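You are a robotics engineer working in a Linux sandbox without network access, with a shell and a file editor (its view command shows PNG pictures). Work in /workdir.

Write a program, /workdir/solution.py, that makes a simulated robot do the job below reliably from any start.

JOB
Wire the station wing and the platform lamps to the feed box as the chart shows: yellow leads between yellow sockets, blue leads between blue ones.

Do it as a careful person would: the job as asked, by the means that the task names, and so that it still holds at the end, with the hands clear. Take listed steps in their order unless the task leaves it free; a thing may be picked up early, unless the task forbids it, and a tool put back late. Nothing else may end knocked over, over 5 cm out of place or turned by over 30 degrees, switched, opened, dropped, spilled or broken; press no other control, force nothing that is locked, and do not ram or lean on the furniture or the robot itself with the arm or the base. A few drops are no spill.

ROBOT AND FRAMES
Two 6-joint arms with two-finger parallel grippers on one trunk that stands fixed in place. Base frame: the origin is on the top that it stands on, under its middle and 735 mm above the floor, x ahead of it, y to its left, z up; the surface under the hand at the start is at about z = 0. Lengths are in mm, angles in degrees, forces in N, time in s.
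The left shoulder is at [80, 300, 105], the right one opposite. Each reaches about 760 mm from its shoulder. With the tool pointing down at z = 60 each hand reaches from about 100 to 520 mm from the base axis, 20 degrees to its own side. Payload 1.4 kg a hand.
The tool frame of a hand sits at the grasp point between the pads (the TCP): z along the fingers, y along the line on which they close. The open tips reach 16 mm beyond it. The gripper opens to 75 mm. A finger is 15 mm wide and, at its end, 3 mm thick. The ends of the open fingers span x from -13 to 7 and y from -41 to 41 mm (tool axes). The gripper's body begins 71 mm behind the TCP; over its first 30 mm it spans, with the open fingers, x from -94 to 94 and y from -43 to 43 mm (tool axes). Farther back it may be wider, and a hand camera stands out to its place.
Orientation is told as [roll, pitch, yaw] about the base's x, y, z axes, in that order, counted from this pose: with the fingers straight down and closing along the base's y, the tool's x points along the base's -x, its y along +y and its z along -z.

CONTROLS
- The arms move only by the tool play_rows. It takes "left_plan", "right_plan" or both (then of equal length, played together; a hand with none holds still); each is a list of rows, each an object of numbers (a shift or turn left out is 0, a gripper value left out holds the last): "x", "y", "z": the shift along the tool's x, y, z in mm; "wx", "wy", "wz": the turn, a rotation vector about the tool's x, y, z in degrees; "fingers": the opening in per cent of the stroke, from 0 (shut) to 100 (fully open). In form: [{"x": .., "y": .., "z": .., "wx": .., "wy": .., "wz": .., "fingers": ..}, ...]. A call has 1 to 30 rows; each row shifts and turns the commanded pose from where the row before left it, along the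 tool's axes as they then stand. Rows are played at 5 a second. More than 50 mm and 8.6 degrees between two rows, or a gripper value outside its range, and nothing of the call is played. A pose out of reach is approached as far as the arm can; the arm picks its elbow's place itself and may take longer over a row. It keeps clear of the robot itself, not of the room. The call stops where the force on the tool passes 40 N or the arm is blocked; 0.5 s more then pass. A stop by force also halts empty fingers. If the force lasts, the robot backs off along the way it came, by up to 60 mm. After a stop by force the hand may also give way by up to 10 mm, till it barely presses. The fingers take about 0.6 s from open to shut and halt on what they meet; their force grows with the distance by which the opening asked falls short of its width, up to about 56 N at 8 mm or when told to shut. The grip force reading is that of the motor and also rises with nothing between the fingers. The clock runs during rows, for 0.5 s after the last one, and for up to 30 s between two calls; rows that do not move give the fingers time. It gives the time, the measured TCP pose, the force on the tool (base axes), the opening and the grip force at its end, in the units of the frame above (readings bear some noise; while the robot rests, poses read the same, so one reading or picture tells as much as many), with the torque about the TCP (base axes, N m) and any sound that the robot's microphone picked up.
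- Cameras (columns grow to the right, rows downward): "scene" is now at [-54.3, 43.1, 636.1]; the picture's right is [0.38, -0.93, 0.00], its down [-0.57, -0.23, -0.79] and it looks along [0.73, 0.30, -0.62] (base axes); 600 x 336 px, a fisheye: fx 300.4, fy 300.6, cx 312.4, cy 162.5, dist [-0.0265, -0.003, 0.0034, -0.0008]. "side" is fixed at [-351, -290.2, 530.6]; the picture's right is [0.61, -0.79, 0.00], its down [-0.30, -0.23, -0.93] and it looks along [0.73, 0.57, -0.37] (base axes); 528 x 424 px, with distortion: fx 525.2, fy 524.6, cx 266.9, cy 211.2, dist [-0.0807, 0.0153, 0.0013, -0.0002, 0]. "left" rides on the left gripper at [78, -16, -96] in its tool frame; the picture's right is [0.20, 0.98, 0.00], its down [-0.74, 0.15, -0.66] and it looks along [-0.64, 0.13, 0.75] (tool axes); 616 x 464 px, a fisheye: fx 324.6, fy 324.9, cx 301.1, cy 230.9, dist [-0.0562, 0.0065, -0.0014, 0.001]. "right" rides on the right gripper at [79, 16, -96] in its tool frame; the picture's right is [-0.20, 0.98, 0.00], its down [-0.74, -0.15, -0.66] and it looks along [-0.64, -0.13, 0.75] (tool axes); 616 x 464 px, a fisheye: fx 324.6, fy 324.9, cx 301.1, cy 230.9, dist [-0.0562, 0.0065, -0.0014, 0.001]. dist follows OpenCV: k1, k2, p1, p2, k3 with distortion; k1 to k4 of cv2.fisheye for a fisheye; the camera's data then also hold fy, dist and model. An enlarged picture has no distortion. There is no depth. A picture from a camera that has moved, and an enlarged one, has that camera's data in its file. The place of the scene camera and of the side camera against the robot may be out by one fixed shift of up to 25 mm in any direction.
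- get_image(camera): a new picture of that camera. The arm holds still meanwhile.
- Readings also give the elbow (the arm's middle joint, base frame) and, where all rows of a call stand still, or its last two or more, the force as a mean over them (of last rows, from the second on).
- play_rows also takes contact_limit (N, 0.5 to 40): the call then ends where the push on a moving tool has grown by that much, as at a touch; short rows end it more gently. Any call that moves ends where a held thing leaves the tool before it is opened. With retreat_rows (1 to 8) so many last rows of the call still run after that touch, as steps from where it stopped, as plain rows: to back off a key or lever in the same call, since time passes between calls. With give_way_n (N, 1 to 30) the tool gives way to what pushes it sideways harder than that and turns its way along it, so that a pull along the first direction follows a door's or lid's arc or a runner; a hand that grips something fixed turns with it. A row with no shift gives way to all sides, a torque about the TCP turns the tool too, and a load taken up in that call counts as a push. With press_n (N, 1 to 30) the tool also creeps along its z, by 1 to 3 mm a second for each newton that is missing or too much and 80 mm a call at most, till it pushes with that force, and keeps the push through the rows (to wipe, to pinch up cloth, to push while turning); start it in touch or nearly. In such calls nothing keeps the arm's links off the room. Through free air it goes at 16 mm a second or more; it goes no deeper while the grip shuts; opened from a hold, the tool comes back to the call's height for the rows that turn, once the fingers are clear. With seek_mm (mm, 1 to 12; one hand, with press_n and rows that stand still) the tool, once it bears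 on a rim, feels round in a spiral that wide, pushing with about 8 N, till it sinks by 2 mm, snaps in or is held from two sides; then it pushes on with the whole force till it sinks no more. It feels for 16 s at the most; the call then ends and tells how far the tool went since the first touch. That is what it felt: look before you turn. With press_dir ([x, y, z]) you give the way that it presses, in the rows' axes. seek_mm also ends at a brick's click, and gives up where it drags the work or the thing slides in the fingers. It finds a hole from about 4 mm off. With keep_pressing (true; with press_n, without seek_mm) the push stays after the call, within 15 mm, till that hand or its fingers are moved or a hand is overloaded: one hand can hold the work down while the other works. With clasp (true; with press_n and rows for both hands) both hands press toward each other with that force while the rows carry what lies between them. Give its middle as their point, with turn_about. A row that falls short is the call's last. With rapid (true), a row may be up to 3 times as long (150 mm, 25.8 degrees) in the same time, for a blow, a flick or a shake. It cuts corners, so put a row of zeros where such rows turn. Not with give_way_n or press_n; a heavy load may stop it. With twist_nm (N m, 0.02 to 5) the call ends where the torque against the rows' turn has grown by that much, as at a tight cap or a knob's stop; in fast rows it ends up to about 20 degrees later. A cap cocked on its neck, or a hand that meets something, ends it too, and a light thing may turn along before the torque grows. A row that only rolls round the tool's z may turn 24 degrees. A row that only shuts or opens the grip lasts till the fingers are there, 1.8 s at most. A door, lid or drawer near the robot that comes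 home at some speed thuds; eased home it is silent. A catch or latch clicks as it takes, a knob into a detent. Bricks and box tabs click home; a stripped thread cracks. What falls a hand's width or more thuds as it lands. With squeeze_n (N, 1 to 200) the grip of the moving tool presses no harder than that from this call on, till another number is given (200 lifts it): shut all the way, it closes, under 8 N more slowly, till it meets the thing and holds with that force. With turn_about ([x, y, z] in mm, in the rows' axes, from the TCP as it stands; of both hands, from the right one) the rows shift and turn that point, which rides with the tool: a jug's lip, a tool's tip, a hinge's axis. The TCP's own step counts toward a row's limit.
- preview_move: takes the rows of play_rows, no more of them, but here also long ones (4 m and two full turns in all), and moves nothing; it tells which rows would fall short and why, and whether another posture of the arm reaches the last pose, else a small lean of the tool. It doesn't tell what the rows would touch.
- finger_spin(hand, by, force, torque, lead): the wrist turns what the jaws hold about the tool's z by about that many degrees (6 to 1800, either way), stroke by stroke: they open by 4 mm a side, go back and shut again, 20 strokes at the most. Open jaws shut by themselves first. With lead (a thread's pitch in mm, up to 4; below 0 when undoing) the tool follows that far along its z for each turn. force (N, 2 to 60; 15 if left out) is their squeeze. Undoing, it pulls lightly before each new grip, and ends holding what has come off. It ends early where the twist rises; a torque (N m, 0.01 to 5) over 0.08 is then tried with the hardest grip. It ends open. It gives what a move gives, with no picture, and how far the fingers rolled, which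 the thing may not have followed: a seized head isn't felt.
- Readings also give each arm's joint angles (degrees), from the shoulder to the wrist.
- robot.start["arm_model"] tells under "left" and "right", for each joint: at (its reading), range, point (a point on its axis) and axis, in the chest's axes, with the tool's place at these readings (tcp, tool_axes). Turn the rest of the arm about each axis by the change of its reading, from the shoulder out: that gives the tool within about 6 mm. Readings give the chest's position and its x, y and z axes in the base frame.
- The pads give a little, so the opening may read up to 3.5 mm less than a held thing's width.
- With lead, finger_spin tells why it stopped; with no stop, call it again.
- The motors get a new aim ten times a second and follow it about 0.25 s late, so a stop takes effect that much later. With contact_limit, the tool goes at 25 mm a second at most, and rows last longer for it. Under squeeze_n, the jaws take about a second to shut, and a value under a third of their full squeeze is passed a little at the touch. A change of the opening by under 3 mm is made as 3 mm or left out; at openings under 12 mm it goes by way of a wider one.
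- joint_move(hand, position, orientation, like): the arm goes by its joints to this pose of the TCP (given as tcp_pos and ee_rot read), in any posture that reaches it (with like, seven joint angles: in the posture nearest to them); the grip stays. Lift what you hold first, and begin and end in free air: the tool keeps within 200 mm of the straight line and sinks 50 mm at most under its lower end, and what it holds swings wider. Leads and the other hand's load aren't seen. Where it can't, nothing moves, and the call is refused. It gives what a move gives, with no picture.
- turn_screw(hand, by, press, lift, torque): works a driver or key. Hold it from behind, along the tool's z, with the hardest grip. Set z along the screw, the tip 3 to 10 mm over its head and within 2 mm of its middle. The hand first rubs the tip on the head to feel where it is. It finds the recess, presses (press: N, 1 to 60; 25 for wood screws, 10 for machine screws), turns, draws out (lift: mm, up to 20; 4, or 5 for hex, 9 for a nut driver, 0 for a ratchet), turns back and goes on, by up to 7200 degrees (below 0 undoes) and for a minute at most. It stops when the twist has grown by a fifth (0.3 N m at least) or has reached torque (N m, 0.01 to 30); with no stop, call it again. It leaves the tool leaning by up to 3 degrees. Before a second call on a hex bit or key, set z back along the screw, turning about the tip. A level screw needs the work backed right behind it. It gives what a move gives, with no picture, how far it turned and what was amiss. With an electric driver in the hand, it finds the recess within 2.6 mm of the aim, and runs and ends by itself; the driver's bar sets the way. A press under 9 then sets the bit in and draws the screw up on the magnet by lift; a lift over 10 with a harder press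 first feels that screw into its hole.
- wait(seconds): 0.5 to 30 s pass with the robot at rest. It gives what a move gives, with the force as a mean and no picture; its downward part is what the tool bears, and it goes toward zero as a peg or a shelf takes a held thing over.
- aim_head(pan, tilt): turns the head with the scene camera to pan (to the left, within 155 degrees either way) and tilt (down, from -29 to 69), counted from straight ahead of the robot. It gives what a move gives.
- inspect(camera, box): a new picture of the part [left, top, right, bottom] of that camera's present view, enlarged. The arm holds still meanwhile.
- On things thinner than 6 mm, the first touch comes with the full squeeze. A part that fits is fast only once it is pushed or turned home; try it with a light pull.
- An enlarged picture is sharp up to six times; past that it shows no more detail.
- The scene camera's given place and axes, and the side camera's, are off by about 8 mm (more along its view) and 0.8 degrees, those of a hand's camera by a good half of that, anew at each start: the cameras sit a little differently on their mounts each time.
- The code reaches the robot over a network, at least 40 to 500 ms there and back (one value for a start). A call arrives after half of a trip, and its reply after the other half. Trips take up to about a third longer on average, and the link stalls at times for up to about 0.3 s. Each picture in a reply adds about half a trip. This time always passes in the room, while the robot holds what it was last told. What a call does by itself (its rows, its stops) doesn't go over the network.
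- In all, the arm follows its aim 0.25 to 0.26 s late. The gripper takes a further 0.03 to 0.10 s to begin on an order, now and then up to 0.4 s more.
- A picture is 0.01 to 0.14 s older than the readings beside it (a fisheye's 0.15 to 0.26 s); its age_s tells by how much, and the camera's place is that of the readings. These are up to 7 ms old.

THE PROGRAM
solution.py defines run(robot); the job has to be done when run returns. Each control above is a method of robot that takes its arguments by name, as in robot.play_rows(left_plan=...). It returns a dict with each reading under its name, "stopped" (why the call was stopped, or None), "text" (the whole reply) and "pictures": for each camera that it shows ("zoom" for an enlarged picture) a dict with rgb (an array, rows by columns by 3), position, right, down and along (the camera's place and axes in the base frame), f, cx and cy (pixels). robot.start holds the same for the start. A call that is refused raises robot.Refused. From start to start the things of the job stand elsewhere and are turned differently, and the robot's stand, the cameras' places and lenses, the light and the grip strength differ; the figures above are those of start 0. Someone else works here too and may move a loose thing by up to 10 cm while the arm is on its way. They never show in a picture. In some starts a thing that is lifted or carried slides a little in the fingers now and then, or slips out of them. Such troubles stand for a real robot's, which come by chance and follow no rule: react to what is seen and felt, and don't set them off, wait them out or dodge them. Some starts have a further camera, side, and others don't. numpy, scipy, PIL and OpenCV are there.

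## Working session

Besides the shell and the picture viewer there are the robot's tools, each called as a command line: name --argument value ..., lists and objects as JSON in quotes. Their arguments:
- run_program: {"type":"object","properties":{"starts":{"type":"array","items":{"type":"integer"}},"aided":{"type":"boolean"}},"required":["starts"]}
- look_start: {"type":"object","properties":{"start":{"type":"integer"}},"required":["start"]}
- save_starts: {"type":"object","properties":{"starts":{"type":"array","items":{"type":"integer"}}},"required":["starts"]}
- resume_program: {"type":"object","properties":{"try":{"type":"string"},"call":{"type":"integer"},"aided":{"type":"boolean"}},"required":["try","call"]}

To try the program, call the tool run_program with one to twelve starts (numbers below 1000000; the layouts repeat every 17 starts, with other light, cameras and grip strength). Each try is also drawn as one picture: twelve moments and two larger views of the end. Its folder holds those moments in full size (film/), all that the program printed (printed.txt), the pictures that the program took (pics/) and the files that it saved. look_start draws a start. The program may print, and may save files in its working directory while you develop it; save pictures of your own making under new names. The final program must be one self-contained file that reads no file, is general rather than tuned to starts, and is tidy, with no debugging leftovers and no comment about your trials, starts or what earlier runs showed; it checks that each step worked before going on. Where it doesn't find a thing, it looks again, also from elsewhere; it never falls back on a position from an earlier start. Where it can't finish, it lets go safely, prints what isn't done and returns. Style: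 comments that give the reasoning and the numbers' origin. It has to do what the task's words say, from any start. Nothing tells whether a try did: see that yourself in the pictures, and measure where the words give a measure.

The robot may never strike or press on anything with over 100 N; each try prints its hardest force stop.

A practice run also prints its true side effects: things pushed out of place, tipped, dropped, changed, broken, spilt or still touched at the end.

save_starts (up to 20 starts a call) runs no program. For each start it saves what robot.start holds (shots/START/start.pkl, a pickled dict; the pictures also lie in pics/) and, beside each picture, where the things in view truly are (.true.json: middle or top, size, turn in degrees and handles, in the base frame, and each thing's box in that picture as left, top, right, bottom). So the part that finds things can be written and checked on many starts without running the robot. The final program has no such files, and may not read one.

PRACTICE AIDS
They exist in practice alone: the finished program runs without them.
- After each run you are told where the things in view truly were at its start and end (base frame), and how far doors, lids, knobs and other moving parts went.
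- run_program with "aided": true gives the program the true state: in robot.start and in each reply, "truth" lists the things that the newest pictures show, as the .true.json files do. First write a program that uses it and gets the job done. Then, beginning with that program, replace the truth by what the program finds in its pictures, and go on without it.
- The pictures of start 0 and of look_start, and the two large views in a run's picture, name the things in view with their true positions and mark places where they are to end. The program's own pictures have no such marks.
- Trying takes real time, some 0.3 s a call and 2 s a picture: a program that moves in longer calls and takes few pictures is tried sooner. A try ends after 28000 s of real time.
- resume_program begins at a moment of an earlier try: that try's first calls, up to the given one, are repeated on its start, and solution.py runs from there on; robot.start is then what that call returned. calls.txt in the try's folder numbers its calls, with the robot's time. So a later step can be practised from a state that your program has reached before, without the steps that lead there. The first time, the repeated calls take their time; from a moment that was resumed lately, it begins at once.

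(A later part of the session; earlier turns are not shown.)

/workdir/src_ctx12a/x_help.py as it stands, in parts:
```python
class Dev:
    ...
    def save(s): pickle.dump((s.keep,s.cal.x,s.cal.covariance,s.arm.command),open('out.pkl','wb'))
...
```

```bash
cd /workdir && cat src/p6_survey.py
```

```text
# ---------------------------------------------------------------- the view from the head

class Survey:
    """Finds the board and the loose plugs with the head's camera while the arm is parked."""

    AREA = (-450, -520), (135, 520)  # all that the arm can reach

    def __init__(self, robot):
        self.robot = robot
        self.board = self.camera = self.wide = self.top = None
        self.views, self.close = [], []

    def picture(self):
        return Picture(self.robot.get_image(camera="scene")["pictures"]["scene"])

    def zoom(self, box):
        return Picture(self.robot.inspect(camera="scene", box=box)["pictures"]["zoom"])

    def enlarged(self, points):
        return self.zoom(self.wide.box(self.camera, points))

    def find_board(self):
        for pan, tilt in ((25, 52), (55, 45), (-5, 45), (25, 35), (85, 45), (-35, 45)):
            self.robot.aim_head(pan=pan, tilt=tilt)
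            self.robot.wait(seconds=0.5)
            wide = self.wide = self.picture()
            for guess in board_guesses(wide):
                self.camera, _, share, count = track_board([wide], inverse(guess) @ wide.read, (6, 4, 3, 3))
                # On the board itself three quarters of the edges fit, elsewhere less than half.
                if share > 0.6 and count > 300:
                    close = [self.enlarged([(-30, y - 110, 0), (30, y + 110, TOP)]) for y in (-170, 0, 170)]
                    self.camera = track_board(close, self.camera, (8, 5, 3, 3))[0]
                    seen = wide.read @ inverse(self.camera)
                    self.board = pose(turn(heading_of(seen[:3, 0]) * EZ), seen[:3, 3] * (1, 1, 0))
                    return True
        return False

    def look(self):
        """Takes the pictures for what follows. Cords show only if the work area is enlarged, in four parts."""
        self.wide, self.close = self.picture(), []
        left, top, right, bottom = self.wide.box(self.camera, list(product((-280, 60), (-340, 340), [0])))
        x, y = (left + right) // 2, (top + bottom) // 2
        self.views = [self.zoom([a, b, c, d]) for (a, c), (b, d)
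                      in product(((left, x + 2), (x - 2, right)), ((top, y + 2), (y - 2, bottom)))] + [self.wide]
        self.top = TopView(self.views, self.camera, *self.AREA)
        dump('survey', self.enlarged([(-250, -330, 0), (-250, 330, 0), (60, -330, 100), (60, 330, 100)]), camera=self.camera)

    def showing(self, pictures, point, border):
        return next((p for p in pictures if p.shows(p.pixels(self.camera, point), border)), None)

    def filled(self, socket, colour):
        """How much of the space over a socket has this colour: nearly all if a plug stands there, over a third if
        a cord then hides it, and up to a half for a cord alone. Lower than 10 mm, the socket's ring would count."""
        across = unit(np.cross(self.camera[:3, 3] - socket, EZ))
        points = np.array([[socket + a * across + z * EZ for a in range(-3, 4)] for z in range(10, 25)])
        picture = self.showing(self.views, socket + 17 * EZ, 20) or self.wide
        share = strength_of(hue_of(picture.sample(picture.pixels(self.camera, points))) - self.top.table_hue, colour).mean()
        say_if(share < 0.8, '  STANDS', socket[1], round(share, 2))
        return share

    def plugs(self, colour, count, taken):
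        """The `count` things on the table that look most like lying plugs of this colour, apart from the plugs in
        the `taken` sockets. Each has its pose and a mark: over 1.5 for a plug in full view, up to 1.2 for cords."""
        eye, upright = self.camera[:3, 3], np.reshape([socket + z * EZ for socket in taken for z in range(0, 40, 4)], (-1, 3))
        free = (match for match in self.top.plugs(colour, 0.5)
                if (np.linalg.norm(np.cross(upright - eye, unit(apply(match[0], MIDDLE) - eye)), axis=1) > 8).all())
        for plug, *scores in islice(free, count):
            middle, heading, fits = apply(plug, MIDDLE), heading_of(plug[:3, 0]), []
            if not self.showing(self.close, middle, 80):
                self.close.append(self.enlarged([middle]))
            picture = self.showing(self.close, middle, 80) or self.close[-1]
            for (by, score), roll in product(zip((0, 180), scores), (0, 30)):
                start = lying(middle, heading + by) @ pose(turn(roll * EX))
                fit, share = fit_plug(picture, self.camera, start, colour, (3, 3, 10, 5, 5, 1))
                fits.append((flat(fit), score + share))
            say('  survey', colour, np.round(scores, 2), np.round([f[1] for f in fits], 2), middle, round(heading))
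            yield max(fits, key=lambda fit: fit[1])
```

run_program --starts '[205,206,207,208,209,210,211,212,213,214,215,216]'

```text
start 205: the program ran to its end; ended at 1367 s after 772 calls; force stops 0; side effects: none; picture: runs/044_start205/film.png
truly, at the start (base frame, mm): yellow lead middle [569.0, 508.0, 2.0]; yellow plug middle [450.0, 409.0, 6.0], turned 137.0 degrees; yellow plug middle [480.0, 382.0, 6.0], turned 137.0 degrees; yellow lead middle [291.0, 66.0, 3.0]; yellow plug middle [369.0, 181.0, 6.0], turned 164.0 degrees; yellow plug middle [407.0, 171.0, 6.0], turned 164.0 degrees; blue lead middle [578.0, 371.0, 2.0]; blue plug middle [473.0, 276.0, 6.0], turned 114.0 degrees; blue plug middle [486.0, 241.0, 6.0], turned 122.0 degrees; blue lead middle [258.0, 116.0, 2.0]; blue plug middle [294.0, 266.0, 6.0], turned 159.0 degrees; blue plug middle [331.0, 252.0, 6.0], turned 159.0 degrees; scatter jar middle [543.0, -168.0, 396.0], turned -147.0 degrees; wiring chart middle [665.0, 34.0, 133.0], turned -135.0 degrees; model goods van middle [556.0, -153.0, 527.0], turned 43.0 degrees; scatter jar middle [618.0, -93.0, 396.0], turned -138.0 degrees
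truly, at the end (base frame, mm): yellow lead middle [532.0, 277.0, 57.0]; yellow plug middle [445.0, 147.0, 52.0], turned 128.0 degrees; yellow plug middle [653.0, 354.0, 52.0], turned 54.0 degrees; yellow lead middle [421.0, 142.0, 61.0]; yellow plug middle [556.0, 258.0, 52.0], turned -135.0 degrees; yellow plug middle [349.0, 50.0, 52.0], turned -131.0 degrees; blue lead middle [533.0, 277.0, 47.0]; blue plug middle [421.0, 123.0, 52.0], turned 84.0 degrees; blue plug middle [629.0, 330.0, 52.0], turned 46.0 degrees; blue lead middle [407.0, 124.0, 64.0]; blue plug middle [532.0, 233.0, 52.0], turned -135.0 degrees; blue plug middle [325.0, 26.0, 52.0], turned -137.0 degrees; scatter jar middle [543.0, -168.0, 396.0], turned -147.0 degrees; model goods van middle [556.0, -153.0, 527.0], turned 43.0 degrees; scatter jar middle [618.0, -93.0, 396.0], turned -138.0 degrees
Trying anew: the plug does not sit well in the fingers
Trying anew: the plug does not sit well in the fingers
Trying anew: the plug has slid in the fingers
All eight plugs are home.

start 206: the program ran to its end; ended at 889 s after 494 calls; force stops 0; side effects: none; picture: runs/044_start206/film.png
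truly, at the start (base frame, mm): yellow lead middle [517.0, 452.0, 2.0]; yellow plug middle [386.0, 371.0, 6.0], turned 129.0 degrees; yellow plug middle [411.0, 340.0, 6.0], turned 129.0 degrees; yellow lead middle [258.0, 97.0, 2.0]; yellow plug middle [358.0, 215.0, 6.0], turned 132.0 degrees; yellow plug middle [385.0, 185.0, 6.0], turned 132.0 degrees; blue lead middle [575.0, 396.0, 2.0]; blue plug middle [449.0, 311.0, 6.0], turned 123.0 degrees; blue plug middle [471.0, 277.0, 6.0], turned 123.0 degrees; blue lead middle [117.0, 154.0, 2.0]; blue plug middle [253.0, 227.0, 6.0], turned 111.0 degrees; blue plug middle [267.0, 190.0, 6.0], turned 111.0 degrees; scatter jar middle [543.0, -168.0, 396.0], turned -147.0 degrees; wiring chart middle [641.0, 22.0, 133.0], turned -136.0 degrees; model goods van middle [556.0, -153.0, 527.0], turned 43.0 degrees; scatter jar middle [618.0, -93.0, 396.0], turned -138.0 degrees
truly, at the end (base frame, mm): yellow lead middle [553.0, 293.0, 52.0]; yellow plug middle [446.0, 147.0, 52.0], turned 55.0 degrees; yellow plug middle [653.0, 354.0, 52.0], turned 53.0 degrees; yellow lead middle [409.0, 139.0, 61.0]; yellow plug middle [556.0, 258.0, 52.0], turned -136.0 degrees; yellow plug middle [349.0, 50.0, 52.0], turned -136.0 degrees; blue lead middle [535.0, 283.0, 51.0]; blue plug middle [421.0, 123.0, 52.0], turned 84.0 degrees; blue plug middle [629.0, 330.0, 52.0], turned 46.0 degrees; blue lead middle [398.0, 124.0, 62.0]; blue plug middle [532.0, 234.0, 52.0], turned -76.0 degrees; blue plug middle [325.0, 26.0, 52.0], turned -136.0 degrees; scatter jar middle [543.0, -168.0, 396.0], turned -147.0 degrees; model goods van middle [556.0, -153.0, 527.0], turned 43.0 degrees; scatter jar middle [618.0, -93.0,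 396.0], turned -138.0 degrees
All eight plugs are home.

start 207: the program ran to its end; ended at 914 s after 675 calls; force stops 0; side effects: none; picture: runs/044_start207/film.png
truly, at the start (base frame, mm): yellow lead middle [492.0, 466.0, 2.0]; yellow plug middle [369.0, 372.0, 6.0], turned 135.0 degrees; yellow plug middle [397.0, 344.0, 6.0], turned 135.0 degrees; yellow lead middle [262.0, 58.0, 2.0]; yellow plug middle [349.0, 172.0, 6.0], turned 156.0 degrees; yellow plug middle [385.0, 156.0, 6.0], turned 156.0 degrees; blue lead middle [562.0, 360.0, 2.0]; blue plug middle [437.0, 292.0, 6.0], turned 105.0 degrees; blue plug middle [447.0, 253.0, 6.0], turned 105.0 degrees; blue lead middle [224.0, 166.0, 2.0]; blue plug middle [287.0, 307.0, 6.0], turned 148.0 degrees; blue plug middle [321.0, 287.0, 6.0], turned 148.0 degrees; scatter jar middle [543.0, -168.0, 396.0], turned -147.0 degrees; wiring chart middle [622.0, 1.0, 133.0], turned -135.0 degrees; model goods van middle [556.0, -153.0, 527.0], turned 43.0 degrees; scatter jar middle [618.0, -93.0, 396.0], turned -138.0 degrees
truly, at the end (base frame, mm): yellow lead middle [537.0, 295.0, 47.0]; yellow plug middle [445.0, 147.0, 52.0], turned 81.0 degrees; yellow plug middle [653.0, 354.0, 52.0], turned 58.0 degrees; yellow lead middle [410.0, 144.0, 59.0]; yellow plug middle [556.0, 258.0, 52.0], turned -135.0 degrees; yellow plug middle [349.0, 50.0, 52.0], turned -134.0 degrees; blue lead middle [544.0, 281.0, 59.0]; blue plug middle [421.0, 123.0, 52.0], turned 78.0 degrees; blue plug middle [629.0, 330.0, 52.0], turned 38.0 degrees; blue lead middle [397.0, 128.0, 62.0]; blue plug middle [532.0, 233.0, 52.0], turned -136.0 degrees; blue plug middle [325.0, 26.0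, 52.0], turned -137.0 degrees; scatter jar middle [543.0, -168.0, 396.0], turned -147.0 degrees; model goods van middle [556.0, -153.0, 527.0], turned 43.0 degrees; scatter jar middle [618.0, -93.0, 396.0], turned -138.0 degrees
Trying anew: the plug does not sit well in the fingers
Trying anew: the plug slipped or the hand met something on the way to the socket
Trying anew: the plug is not in the fingers
All eight plugs are home.

start 208: the program ran to its end; ended at 857 s after 661 calls; force stops 0; side effects: none; picture: runs/044_start208/film.png
truly, at the start (base frame, mm): yellow lead middle [261.0, 655.0, 2.0]; yellow plug middle [225.0, 504.0, 6.0], turned 174.0 degrees; yellow plug middle [265.0, 500.0, 6.0], turned 174.0 degrees; yellow lead middle [347.0, 164.0, 2.0]; yellow plug middle [333.0, 308.0, 6.0], turned -163.0 degrees; yellow plug middle [372.0, 319.0, 6.0], turned -163.0 degrees; blue lead middle [350.0, 573.0, 2.0]; blue plug middle [339.0, 439.0, 6.0], turned 149.0 degrees; blue plug middle [352.0, 418.0, 6.0], turned 142.0 degrees; blue lead middle [205.0, 195.0, 2.0]; blue plug middle [198.0, 349.0, 6.0], turned 175.0 degrees; blue plug middle [237.0, 346.0, 6.0], turned 175.0 degrees
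truly, at the end (base frame, mm): yellow lead middle [392.0, 499.0, 53.0]; yellow plug middle [411.0, 319.0, 52.0], turned 100.0 degrees; yellow plug middle [411.0, 612.0, 52.0], turned 91.0 degrees; yellow lead middle [394.0, 292.0, 58.0]; yellow plug middle [411.0, 475.0, 52.0], turned -91.0 degrees; yellow plug middle [411.0, 182.0, 52.0], turned -90.0 degrees; blue lead middle [380.0, 471.0, 48.0]; blue plug middle [411.0, 285.0, 52.0], turned 130.0 degrees; blue plug middle [411.0, 578.0, 52.0], turned 59.0 degrees; blue lead middle [398.0, 271.0, 64.0]; blue plug middle [411.0, 441.0, 52.0], turned -90.0 degrees; blue plug middle [411.0, 148.0, 52.0], turned -89.0 degrees
Trying anew: the plug does not sit well in the fingers
Trying anew: the plug does not sit well in the fingers
All eight plugs are home.

start 209: the program ran to its end; ended at 936 s after 602 calls; force stops 0; side effects: none; picture: runs/044_start209/film.png
truly, at the start (base frame, mm): yellow lead middle [453.0, 457.0, 2.0]; yellow plug middle [335.0, 357.0, 6.0], turned 138.0 degrees; yellow plug middle [364.0, 330.0, 6.0], turned 138.0 degrees; yellow lead middle [255.0, 71.0, 2.0]; yellow plug middle [359.0, 187.0, 6.0], turned 137.0 degrees; yellow plug middle [383.0, 153.0, 6.0], turned 139.0 degrees; blue lead middle [620.0, 402.0, 2.0]; blue plug middle [487.0, 323.0, 6.0], turned 128.0 degrees; blue plug middle [511.0, 291.0, 6.0], turned 128.0 degrees; blue lead middle [307.0, 143.0, 3.0]; blue plug middle [388.0, 277.0, 6.0], turned 140.0 degrees; blue plug middle [417.0, 249.0, 6.0], turned 143.0 degrees; scatter jar middle [543.0, -168.0, 396.0], turned -147.0 degrees; wiring chart middle [660.0, 38.0, 133.0], turned -133.0 degrees; model goods van middle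 [556.0, -153.0, 527.0], turned 43.0 degrees; scatter jar middle [618.0, -93.0, 396.0], turned -138.0 degrees
truly, at the end (base frame, mm): yellow lead middle [549.0, 303.0, 50.0]; yellow plug middle [446.0, 147.0, 52.0], turned 85.0 degrees; yellow plug middle [653.0, 354.0, 52.0], turned 52.0 degrees; yellow lead middle [421.0, 149.0, 63.0]; yellow plug middle [556.0, 258.0, 52.0], turned -77.0 degrees; yellow plug middle [349.0, 50.0, 52.0], turned -135.0 degrees; blue lead middle [521.0, 279.0, 54.0]; blue plug middle [421.0, 123.0, 52.0], turned 86.0 degrees; blue plug middle [629.0, 330.0, 52.0], turned 46.0 degrees; blue lead middle [400.0, 121.0, 64.0]; blue plug middle [532.0, 234.0, 52.0], turned -139.0 degrees; blue plug middle [325.0, 26.0, 52.0], turned -132.0 degrees; scatter jar middle [543.0, -168.0, 396.0], turned -147.0 degrees; model goods van middle [556.0, -153.0, 527.0], turned 43.0 degrees; scatter jar middle [618.0, -93.0, 396.0], turned -138.0 degrees
Trying anew: the plug does not sit well in the fingers
Trying anew: the plug is not in the fingers
All eight plugs are home.

start 210: the program ran to its end; ended at 704 s after 525 calls; force stops 0; side effects: none; picture: runs/044_start210/film.png
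truly, at the start (base frame, mm): yellow lead middle [542.0, 482.0, 2.0]; yellow plug middle [427.0, 409.0, 6.0], turned 101.0 degrees; yellow plug middle [435.0, 370.0, 6.0], turned 101.0 degrees; yellow lead middle [251.0, 30.0, 5.0]; yellow plug middle [331.0, 152.0, 6.0], turned 155.0 degrees; yellow plug middle [367.0, 135.0, 6.0], turned 155.0 degrees; blue lead middle [523.0, 389.0, 2.0]; blue plug middle [421.0, 272.0, 6.0], turned 146.0 degrees; blue plug middle [455.0, 250.0, 6.0], turned 146.0 degrees; blue lead middle [195.0, 67.0, 2.0]; blue plug middle [260.0, 207.0, 6.0], turned 148.0 degrees; blue plug middle [294.0, 186.0, 6.0], turned 148.0 degrees; scatter jar middle [543.0, -168.0, 396.0], turned -147.0 degrees; wiring chart middle [648.0, 31.0, 133.0], turned -135.0 degrees; model goods van middle [556.0, -153.0, 527.0], turned 43.0 degrees; scatter jar middle [618.0, -93.0, 396.0], turned -138.0 degrees
truly, at the end (base frame, mm): yellow lead middle [542.0, 293.0, 52.0]; yellow plug middle [446.0, 147.0, 52.0], turned 82.0 degrees; yellow plug middle [653.0, 354.0, 52.0], turned 57.0 degrees; yellow lead middle [423.0, 150.0, 63.0]; yellow plug middle [555.0, 258.0, 52.0], turned -135.0 degrees; yellow plug middle [349.0, 50.0, 52.0], turned -133.0 degrees; blue lead middle [534.0, 280.0, 55.0]; blue plug middle [421.0, 123.0, 52.0], turned 87.0 degrees; blue plug middle [629.0, 330.0, 52.0], turned 47.0 degrees; blue lead middle [398.0, 120.0, 63.0]; blue plug middle [532.0, 233.0, 52.0], turned -76.0 degrees; blue plug middle [325.0, 26.0, 52.0], turned -137.0 degrees; scatter jar middle [543.0, -168.0, 396.0], turned -147.0 degrees; model goods van middle [556.0, -153.0, 527.0], turned 43.0 degrees; scatter jar middle [618.0, -93.0, 396.0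], turned -138.0 degrees
All eight plugs are home.

start 211: the program ran to its end; ended at 748 s after 504 calls; force stops 0; side effects: none; picture: runs/044_start211/film.png
truly, at the start (base frame, mm): yellow lead middle [250.0, 306.0, 2.0]; yellow plug middle [179.0, 169.0, 6.0], turned 160.0 degrees; yellow plug middle [216.0, 156.0, 6.0], turned 160.0 degrees; yellow lead middle [338.0, -89.0, 2.0]; yellow plug middle [299.0, 50.0, 6.0], turned -153.0 degrees; yellow plug middle [335.0, 69.0, 6.0], turned -153.0 degrees; blue lead middle [341.0, 318.0, 2.0]; blue plug middle [287.0, 173.0, 6.0], turned 167.0 degrees; blue plug middle [326.0, 164.0, 6.0], turned 167.0 degrees; blue lead middle [128.0, -75.0, 2.0]; blue plug middle [197.0, 63.0, 6.0], turned 146.0 degrees; blue plug middle [230.0, 40.0, 6.0], turned 146.0 degrees; wiring chart middle [635.0, 29.0, 133.0], turned -90.0 degrees; scatter jar middle [703.0, 265.0, 396.0], turned -102.0 degrees; scatter jar middle [703.0, 371.0, 396.0], turned -93.0 degrees; scatter jar middle [703.0, 159.0, 396.0], turned -75.0 degrees
truly, at the end (base frame, mm): yellow lead middle [385.0, 190.0, 61.0]; yellow plug middle [411.0, 19.0, 52.0], turned 31.0 degrees; yellow plug middle [411.0, 312.0, 52.0], turned 93.0 degrees; yellow lead middle [377.0, -18.0, 53.0]; yellow plug middle [411.0, 175.0, 52.0], turned -132.0 degrees; yellow plug middle [411.0, -118.0, 52.0], turned -88.0 degrees; blue lead middle [389.0, 173.0, 61.0]; blue plug middle [411.0, -15.0, 52.0], turned 91.0 degrees; blue plug middle [411.0, 278.0, 52.0], turned 92.0 degrees; blue lead middle [372.0, -32.0, 48.0]; blue plug middle [411.0, 141.0, 52.0], turned -128.0 degrees; blue plug middle [411.0, -152.0, 52.0], turned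 -98.0 degrees; scatter jar middle [703.0, -135.0, 396.0], turned -102.0 degrees
All eight plugs are home.

start 212: the program ran to its end; ended at 770 s after 546 calls; force stops 0; side effects: none; picture: runs/044_start212/film.png
truly, at the start (base frame, mm): yellow lead middle [539.0, 557.0, 2.0]; yellow plug middle [456.0, 427.0, 6.0], turned 155.0 degrees; yellow plug middle [492.0, 410.0, 6.0], turned 155.0 degrees; yellow lead middle [280.0, 104.0, 2.0]; yellow plug middle [385.0, 218.0, 6.0], turned 130.0 degrees; yellow plug middle [411.0, 188.0, 6.0], turned 130.0 degrees; blue lead middle [571.0, 401.0, 2.0]; blue plug middle [446.0, 310.0, 6.0], turned 133.0 degrees; blue plug middle [473.0, 281.0, 6.0], turned 133.0 degrees; blue lead middle [203.0, 208.0, 2.0]; blue plug middle [304.0, 325.0, 6.0], turned 132.0 degrees; blue plug middle [331.0, 295.0, 6.0], turned 132.0 degrees; wiring chart middle [648.0, 31.0, 133.0], turned -135.0 degrees; model goods van middle [556.0, -153.0, 527.0], turned 43.0 degrees; scatter jar middle [618.0, -93.0, 396.0], turned -138.0 degrees
truly, at the end (base frame, mm): yellow lead middle [555.0, 296.0, 55.0]; yellow plug middle [446.0, 147.0, 52.0], turned 25.0 degrees; yellow plug middle [653.0, 354.0, 52.0], turned 51.0 degrees; yellow lead middle [411.0, 140.0, 64.0]; yellow plug middle [556.0, 258.0, 52.0], turned -135.0 degrees; yellow plug middle [349.0, 50.0, 52.0], turned -135.0 degrees; blue lead middle [536.0, 283.0, 53.0]; blue plug middle [421.0, 123.0, 52.0], turned 88.0 degrees; blue plug middle [629.0, 330.0, 52.0], turned 46.0 degrees; blue lead middle [400.0, 125.0, 62.0]; blue plug middle [532.0, 234.0, 52.0], turned -135.0 degrees; blue plug middle [325.0, 26.0, 52.0], turned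 -135.0 degrees; scatter jar middle [543.0, -168.0, 396.0], turned -147.0 degrees; model goods van middle [556.0, -153.0, 527.0], turned 43.0 degrees; scatter jar middle [618.0, -93.0, 396.0], turned -138.0 degrees
All eight plugs are home.

start 213: the program ran to its end; ended at 1322 s after 931 calls; force stops 1, the hardest at 40 N; side effects: none; picture: runs/044_start213/film.png
truly, at the start (base frame, mm): yellow lead middle [517.0, 423.0, 2.0]; yellow plug middle [367.0, 383.0, 6.0], turned 112.0 degrees; yellow plug middle [383.0, 347.0, 6.0], turned 112.0 degrees; yellow lead middle [251.0, 59.0, 2.0]; yellow plug middle [361.0, 168.0, 6.0], turned 127.0 degrees; yellow plug middle [385.0, 136.0, 6.0], turned 127.0 degrees; blue lead middle [640.0, 383.0, 16.0]; blue plug middle [509.0, 322.0, 6.0], turned 131.0 degrees; blue plug middle [536.0, 291.0, 6.0], turned 131.0 degrees; blue lead middle [194.0, 199.0, 2.0]; blue plug middle [294.0, 317.0, 6.0], turned 132.0 degrees; blue plug middle [321.0, 287.0, 6.0], turned 132.0 degrees; scatter jar middle [543.0, -168.0, 396.0], turned -147.0 degrees; wiring chart middle [648.0, 31.0, 133.0], turned -135.0 degrees; model goods van middle [556.0, -153.0, 527.0], turned 43.0 degrees; scatter jar middle [618.0, -93.0, 396.0], turned -138.0 degrees
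truly, at the end (base frame, mm): yellow lead middle [547.0, 296.0, 49.0]; yellow plug middle [446.0, 147.0, 52.0], turned 85.0 degrees; yellow plug middle [653.0, 354.0, 52.0], turned 47.0 degrees; yellow lead middle [408.0, 137.0, 62.0]; yellow plug middle [556.0, 258.0, 52.0], turned -77.0 degrees; yellow plug middle [349.0, 50.0, 52.0], turned -134.0 degrees; blue lead middle [582.0, 246.0, 69.0]; blue plug middle [629.0, 330.0, 52.0], turned -15.0 degrees; blue plug middle [421.0, 123.0, 52.0], turned 87.0 degrees; blue lead middle [395.0, 123.0, 61.0]; blue plug middle [532.0, 233.0, 52.0], turned -76.0 degrees; blue plug middle [325.0, 26.0, 52.0], turned -134.0 degrees; scatter jar middle [543.0, -168.0, 396.0], turned -147.0 degrees; model goods van middle [556.0, -153.0, 527.0], turned 43.0 degrees; scatter jar middle [618.0, -93.0, 396.0], turned -138.0 degrees
Trying anew: the plug does not sit well in the fingers
Trying anew: the plug does not sit well in the fingers
Trying anew: the plug does not sit well in the fingers
Trying anew: the plug does not sit well in the fingers
Trying anew: the plug has slid in the fingers
All eight plugs are home.

start 214: the program ran to its end; ended at 1265 s after 940 calls; force stops 0; side effects: none; picture: runs/044_start214/film.png
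truly, at the start (base frame, mm): yellow lead middle [557.0, 547.0, 2.0]; yellow plug middle [449.0, 437.0, 6.0], turned 143.0 degrees; yellow plug middle [481.0, 413.0, 6.0], turned 143.0 degrees; yellow lead middle [324.0, 197.0, 2.0]; yellow plug middle [415.0, 321.0, 6.0], turned 104.0 degrees; yellow plug middle [425.0, 282.0, 6.0], turned 104.0 degrees; blue lead middle [616.0, 431.0, 2.0]; blue plug middle [495.0, 343.0, 6.0], turned 123.0 degrees; blue plug middle [516.0, 310.0, 6.0], turned 123.0 degrees; blue lead middle [202.0, 199.0, 2.0]; blue plug middle [323.0, 296.0, 6.0], turned 121.0 degrees; blue plug middle [343.0, 261.0, 6.0], turned 121.0 degrees; scatter jar middle [543.0, -168.0, 396.0], turned -147.0 degrees; wiring chart middle [648.0, 31.0, 133.0], turned -135.0 degrees; model goods van middle [556.0, -153.0, 527.0], turned 43.0 degrees; scatter jar middle [618.0, -93.0, 396.0], turned -138.0 degrees
truly, at the end (base frame, mm): yellow lead middle [529.0, 302.0, 51.0]; yellow plug middle [446.0, 147.0, 54.0], turned 35.0 degrees; yellow plug middle [653.0, 354.0, 52.0], turned 59.0 degrees; yellow lead middle [439.0, 150.0, 62.0]; yellow plug middle [556.0, 258.0, 52.0], turned -136.0 degrees; yellow plug middle [349.0, 50.0, 52.0], turned -158.0 degrees; blue lead middle [542.0, 269.0, 53.0]; blue plug middle [422.0, 123.0, 52.0], turned 31.0 degrees; blue plug middle [629.0, 330.0, 52.0], turned 59.0 degrees; blue lead middle [403.0, 127.0, 55.0]; blue plug middle [532.0, 233.0, 52.0], turned -135.0 degrees; blue plug middle [325.0, 26.0, 52.0], turned -137.0 degrees; scatter jar middle [543.0, -168.0, 396.0], turned -147.0 degrees; model goods van middle [556.0, -153.0, 527.0], turned 43.0 degrees; scatter jar middle [618.0, -93.0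, 396.0], turned -138.0 degrees
Trying anew: the plug does not sit well in the fingers
Trying anew: the plug does not sit well in the fingers
Trying anew: the plug does not sit well in the fingers
Trying anew: the plug does not sit well in the fingers
Trying anew: the plug does not sit well in the fingers
All eight plugs are home.

start 215: the program ran to its end; ended at 891 s after 692 calls; force stops 0; side effects: none; picture: runs/044_start215/film.png
truly, at the start (base frame, mm): yellow lead middle [560.0, 513.0, 2.0]; yellow plug middle [458.0, 396.0, 6.0], turned 146.0 degrees; yellow plug middle [491.0, 374.0, 6.0], turned 146.0 degrees; yellow lead middle [219.0, 123.0, 2.0]; yellow plug middle [362.0, 183.0, 6.0], turned 105.0 degrees; yellow plug middle [372.0, 144.0, 6.0], turned 105.0 degrees; blue lead middle [532.0, 394.0, 2.0]; blue plug middle [402.0, 309.0, 6.0], turned 131.0 degrees; blue plug middle [428.0, 279.0, 6.0], turned 131.0 degrees; blue lead middle [217.0, 255.0, 2.0]; blue plug middle [324.0, 367.0, 6.0], turned 129.0 degrees; blue plug middle [349.0, 336.0, 6.0], turned 129.0 degrees; scatter jar middle [543.0, -168.0, 396.0], turned -147.0 degrees; wiring chart middle [649.0, 28.0, 133.0], turned -135.0 degrees; model goods van middle [556.0, -153.0, 527.0], turned 43.0 degrees; scatter jar middle [618.0, -93.0, 396.0], turned -138.0 degrees
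truly, at the end (base frame, mm): yellow lead middle [548.0, 296.0, 52.0]; yellow plug middle [446.0, 147.0, 52.0], turned 26.0 degrees; yellow plug middle [653.0, 354.0, 52.0], turned 52.0 degrees; yellow lead middle [420.0, 149.0, 64.0]; yellow plug middle [556.0, 258.0, 52.0], turned -76.0 degrees; yellow plug middle [349.0, 50.0, 52.0], turned -135.0 degrees; blue lead middle [534.0, 283.0, 52.0]; blue plug middle [421.0, 123.0, 52.0], turned 87.0 degrees; blue plug middle [629.0, 330.0, 52.0], turned 56.0 degrees; blue lead middle [401.0, 125.0, 63.0]; blue plug middle [532.0, 234.0, 52.0], turned -136.0 degrees; blue plug middle [325.0, 26.0, 52.0], turned -136.0 degrees; scatter jar middle [543.0, -168.0, 396.0], turned -147.0 degrees; model goods van middle [556.0, -153.0, 527.0], turned 43.0 degrees; scatter jar middle [618.0, -93.0, 396.0], turned -138.0 degrees
All eight plugs are home.

start 216: the program ran to its end; ended at 634 s after 494 calls; force stops 0; side effects: none; picture: runs/044_start216/film.png
truly, at the start (base frame, mm): yellow lead middle [148.0, 565.0, 2.0]; yellow plug middle [185.0, 415.0, 6.0], turned -158.0 degrees; yellow plug middle [222.0, 430.0, 6.0], turned -158.0 degrees; yellow lead middle [280.0, 206.0, 3.0]; yellow plug middle [313.0, 348.0, 6.0], turned 167.0 degrees; yellow plug middle [348.0, 351.0, 6.0], turned 164.0 degrees; blue lead middle [326.0, 648.0, 2.0]; blue plug middle [294.0, 497.0, 6.0], turned 175.0 degrees; blue plug middle [333.0, 493.0, 6.0], turned 175.0 degrees; blue lead middle [282.0, 183.0, 3.0]; blue plug middle [209.0, 321.0, 6.0], turned -166.0 degrees; blue plug middle [249.0, 332.0, 6.0], turned -162.0 degrees
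truly, at the end (base frame, mm): yellow lead middle [383.0, 497.0, 52.0]; yellow plug middle [411.0, 319.0, 52.0], turned 129.0 degrees; yellow plug middle [411.0, 612.0, 52.0], turned 90.0 degrees; yellow lead middle [390.0, 278.0, 53.0]; yellow plug middle [411.0, 475.0, 52.0], turned -90.0 degrees; yellow plug middle [411.0, 182.0, 52.0], turned -91.0 degrees; blue lead middle [381.0, 478.0, 54.0]; blue plug middle [411.0, 285.0, 52.0], turned 126.0 degrees; blue plug middle [411.0, 578.0, 52.0], turned 90.0 degrees; blue lead middle [401.0, 282.0, 64.0]; blue plug middle [411.0, 441.0, 52.0], turned -90.0 degrees; blue plug middle [411.0, 148.0, 52.0], turned -93.0 degrees; model goods van middle [702.0, 323.0, 527.0], turned 90.0 degrees
All eight plugs are home.
```

```bash
cd /workdir && ls runs/044_start214 && ls runs/044_start214/pics | wc -l && ls runs/044_start214/film && tail -5 runs/044_start214/calls.txt | cut -c1-250; cat runs/044_start214/printed.txt
```

```text
calls.txt
film
film.png
pics
printed.txt
solution.py
686
00_0s.png
01_40s.png
02_119s.png
03_179s.png
04_274s.png
05_495s.png
06_597s.png
07_740s.png
08_877s.png
09_1005s.png
10_1218s.png
11_1265s.png
936 1264.2 s get_image
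937 1264.4 s inspect
938 1264.6 s inspect
939 1264.8 s inspect
940 1264.9 s inspect
Trying anew: the plug does not sit well in the fingers
Trying anew: the plug does not sit well in the fingers
Trying anew: the plug does not sit well in the fingers
Trying anew: the plug does not sit well in the fingers
Trying anew: the plug does not sit well in the fingers
All eight plugs are home.
```

View /workdir/runs/044_start214/film.png

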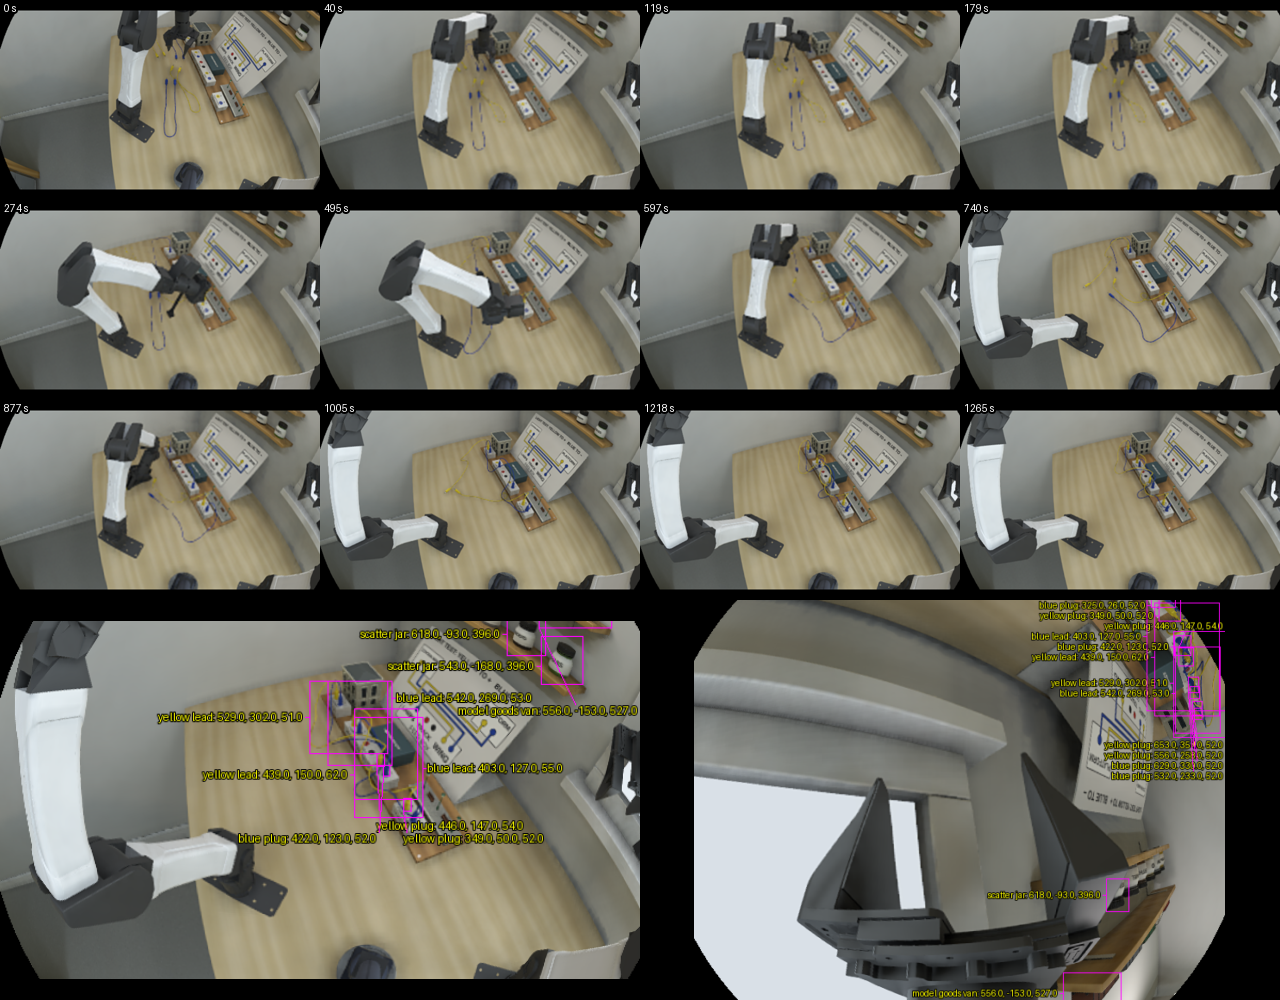

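```bash
cd /workdir; ls runs/044_start214/pics | head -8; ls runs/044_start214/pics | grep png | tail -70 | tr '\n' ' '; awk '$2>1000' runs/044_start214/calls.txt | cut -c1-40 | awk '{printf "%s:%s:%s ", $1,$2,substr($4,1,4)}'
```

```text
000_left.json
000_left.png
000_right.json
000_right.png
000_scene.json
000_scene.png
000_side.json
000_side.png
784_zoom.png 785_zoom.png 786_zoom.png 787_zoom.png 788_zoom.png 792_left.png 793_zoom.png 796_zoom.png 801_zoom.png 804_left.png 805_zoom.png 807_zoom.png 808_left.png 810_zoom.png 811_left.png 815_zoom.png 816_left.png 825_zoom.png 826_left.png 833_scene.png 834_zoom.png 835_zoom.png 836_zoom.png 837_zoom.png 838_zoom.png 839_zoom.png 842_left.png 843_zoom.png 846_zoom.png 848_zoom.png 854_zoom.png 868_zoom.png 879_scene.png 880_zoom.png 881_zoom.png 882_zoom.png 883_zoom.png 884_zoom.png 887_left.png 888_zoom.png 891_zoom.png 897_zoom.png 911_zoom.png 914_left.png 915_zoom.png 917_zoom.png 918_left.png 920_zoom.png 921_left.png 926_zoom.png 927_left.png 942_zoom.png 943_left.png 948_scene.png 949_zoom.png 950_zoom.png 951_zoom.png 952_zoom.png 955_left.png 957_left.png 959_left.png 963_zoom.png 964_left.png 983_zoom.png 984_left.png 989_scene.png 990_zoom.png 991_zoom.png 992_zoom.png 993_zoom.png 732:1004.9:play 733:1005.0:get_ 734:1005.2:insp 735:1005.4:insp 736:1005.6:insp 737:1005.8:insp 738:1007.2:insp 739:1009.1:play 740:1015.8:play 741:1016.8:play 742:1016.9:get_ 743:1017.3:insp 744:1018.5:play 745:1021.3:play 746:1021.4:insp 747:1023.2:play 748:1024.2:play 749:1025.8:play 750:1027.7:play 751:1027.8:insp 752:1032.0:play 753:1034.1:play 754:1034.2:get_ 755:1034.5:insp 756:1037.4:play 757:1037.5:insp 758:1037.7:get_ 759:1040.1:play 760:1040.2:insp 761:1040.4:get_ 762:1042.2:play 763:1042.3:prev 764:1044.0:play 765:1044.1:insp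 766:1044.3:get_ 767:1044.6:prev 768:1046.2:play 769:1046.4:prev 770:1048.0:play 771:1048.1:prev 772:1049.7:play 773:1049.8:prev 774:1051.5:play 775:1051.6:insp 776:1051.9:get_ 777:1056.2:play 778:1057.0:play 779:1059.0:play 780:1063.7:play 781:1064.5:join 782:1064.7:get_ 783:1064.8:insp 784:1065.0:insp 785:1065.2:insp 786:1065.4:insp 787:1066.9:insp 788:1067.3:insp 789:1068.6:play 790:1074.2:play 791:1074.4:get_ 792:1074.7:insp 793:1075.8:play 794:1078.3:play 795:1078.4:insp 796:1080.4:play 797:1080.5:insp 798:1082.3:play 799:1083.9:play 800:1084.9:play 801:1086.5:play 802:1088.2:play 803:1088.3:insp 804:1092.1:play 805:1094.0:play 806:1095.8:play 807:1097.4:play 808:1098.8:play 809:1101.0:play 810:1102.6:play 811:1103.7:play 812:1105.0:play 813:1106.6:play 814:1107.7:play 815:1109.3:play 816:1110.9:play 817:1111.1:insp 818:1112.3:play 819:1113.6:play 820:1115.4:play 821:1117.0:play 822:1118.1:play 823:1118.9:play 824:1120.5:play 825:1122.2:play 826:1128.2:play 827:1128.4:get_ 828:1128.5:insp 829:1128.7:insp 830:1128.9:insp 831:1129.1:insp 832:1130.6:insp 833:1132.0:play 834:1137.9:play 835:1138.0:get_ 836:1138.3:insp 837:1139.5:play 838:1142.1:play 839:1142.3:insp 840:1144.0:play 841:1145.7:play 842:1146.7:play 843:1148.3:play 844:1150.0:play 845:1150.1:insp 846:1152.0:play 847:1153.8:play 848:1155.7:play 849:1157.3:play 850:1158.6:play 851:1160.9:play 852:1162.5:play 853:1163.5:play 854:1164.8:play 855:1166.5:play 856:1167.3:play 857:1169.0:play 858:1170.6:play 859:1170.7:insp 860:1176.7:play 861:1177.8:play 862:1177.9:get_ 863:1178.1:insp 864:1180.7:play 865:1180.8:insp 866:1181.0:get_ 867:1185.5:play 868:1185.6:insp 869:1185.8:get_ 870:1187.6:play 871:1187.7:prev 872:1189.3:play 873:1189.5:insp 874:1189.7:get_ 875:1192.4:prev 876:1194.1:play 877:1194.2:prev 878:1195.8:play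 879:1196.0:prev 880:1197.6:play 881:1197.7:prev 882:1199.3:play 883:1199.5:prev 884:1201.1:play 885:1201.2:prev 886:1202.9:play 887:1203.0:prev 888:1204.6:play 889:1204.7:insp 890:1204.9:get_ 891:1210.0:play 892:1211.0:play 893:1213.5:play 894:1218.3:play 895:1218.4:get_ 896:1218.6:insp 897:1218.8:insp 898:1219.0:insp 899:1219.2:insp 900:1220.4:play 901:1225.0:play 902:1225.1:get_ 903:1227.7:play 904:1227.8:get_ 905:1230.2:play 906:1230.3:get_ 907:1231.5:play 908:1231.6:prev 909:1233.2:play 910:1233.3:insp 911:1233.5:get_ 912:1236.1:prev 913:1237.8:play 914:1237.9:prev 915:1239.5:play 916:1239.6:prev 917:1241.3:play 918:1241.4:prev 919:1243.0:play 920:1243.1:prev 921:1244.8:play 922:1244.9:prev 923:1246.5:play 924:1246.6:prev 925:1248.2:play 926:1248.3:prev 927:1250.0:play 928:1250.1:prev 929:1251.7:play 930:1251.8:insp 931:1252.0:get_ 932:1256.3:play 933:1257.3:play 934:1259.3:play 935:1264.1:play 936:1264.2:get_ 937:1264.4:insp 938:1264.6:insp 939:1264.8:insp 940:1264.9:insp 
```

```bash
cd /workdir && python3 - <<'E'
from PIL import Image, ImageDraw
d='runs/044_start214/pics/'
ids=['920_zoom','926_zoom','942_zoom','963_zoom','983_zoom','959_left']
W=520
ims=[]
for i in ids:
    im=Image.open(d+i+'.png').convert('RGB'); im=im.resize((W,int(W*im.height/im.width))) if im.width>=im.height else im.resize((int(W*im.width/im.height),W))
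    ImageDraw.Draw(im).text((4,4),i,fill='red'); ims.append(im)
out=Image.new('RGB',(W*3,W*2))
for k,im in enumerate(ims): out.paste(im,((k%3)*W,(k//3)*W))
out.save('v/a.png')
E
sed -n 905,934p runs/044_start214/calls.txt | cut -c1-200 | head -5
```

```text
905 1230.2 s play_rows
906 1230.3 s get_image
907 1231.5 s play_rows
908 1231.6 s preview_move
909 1233.2 s play_rows
```

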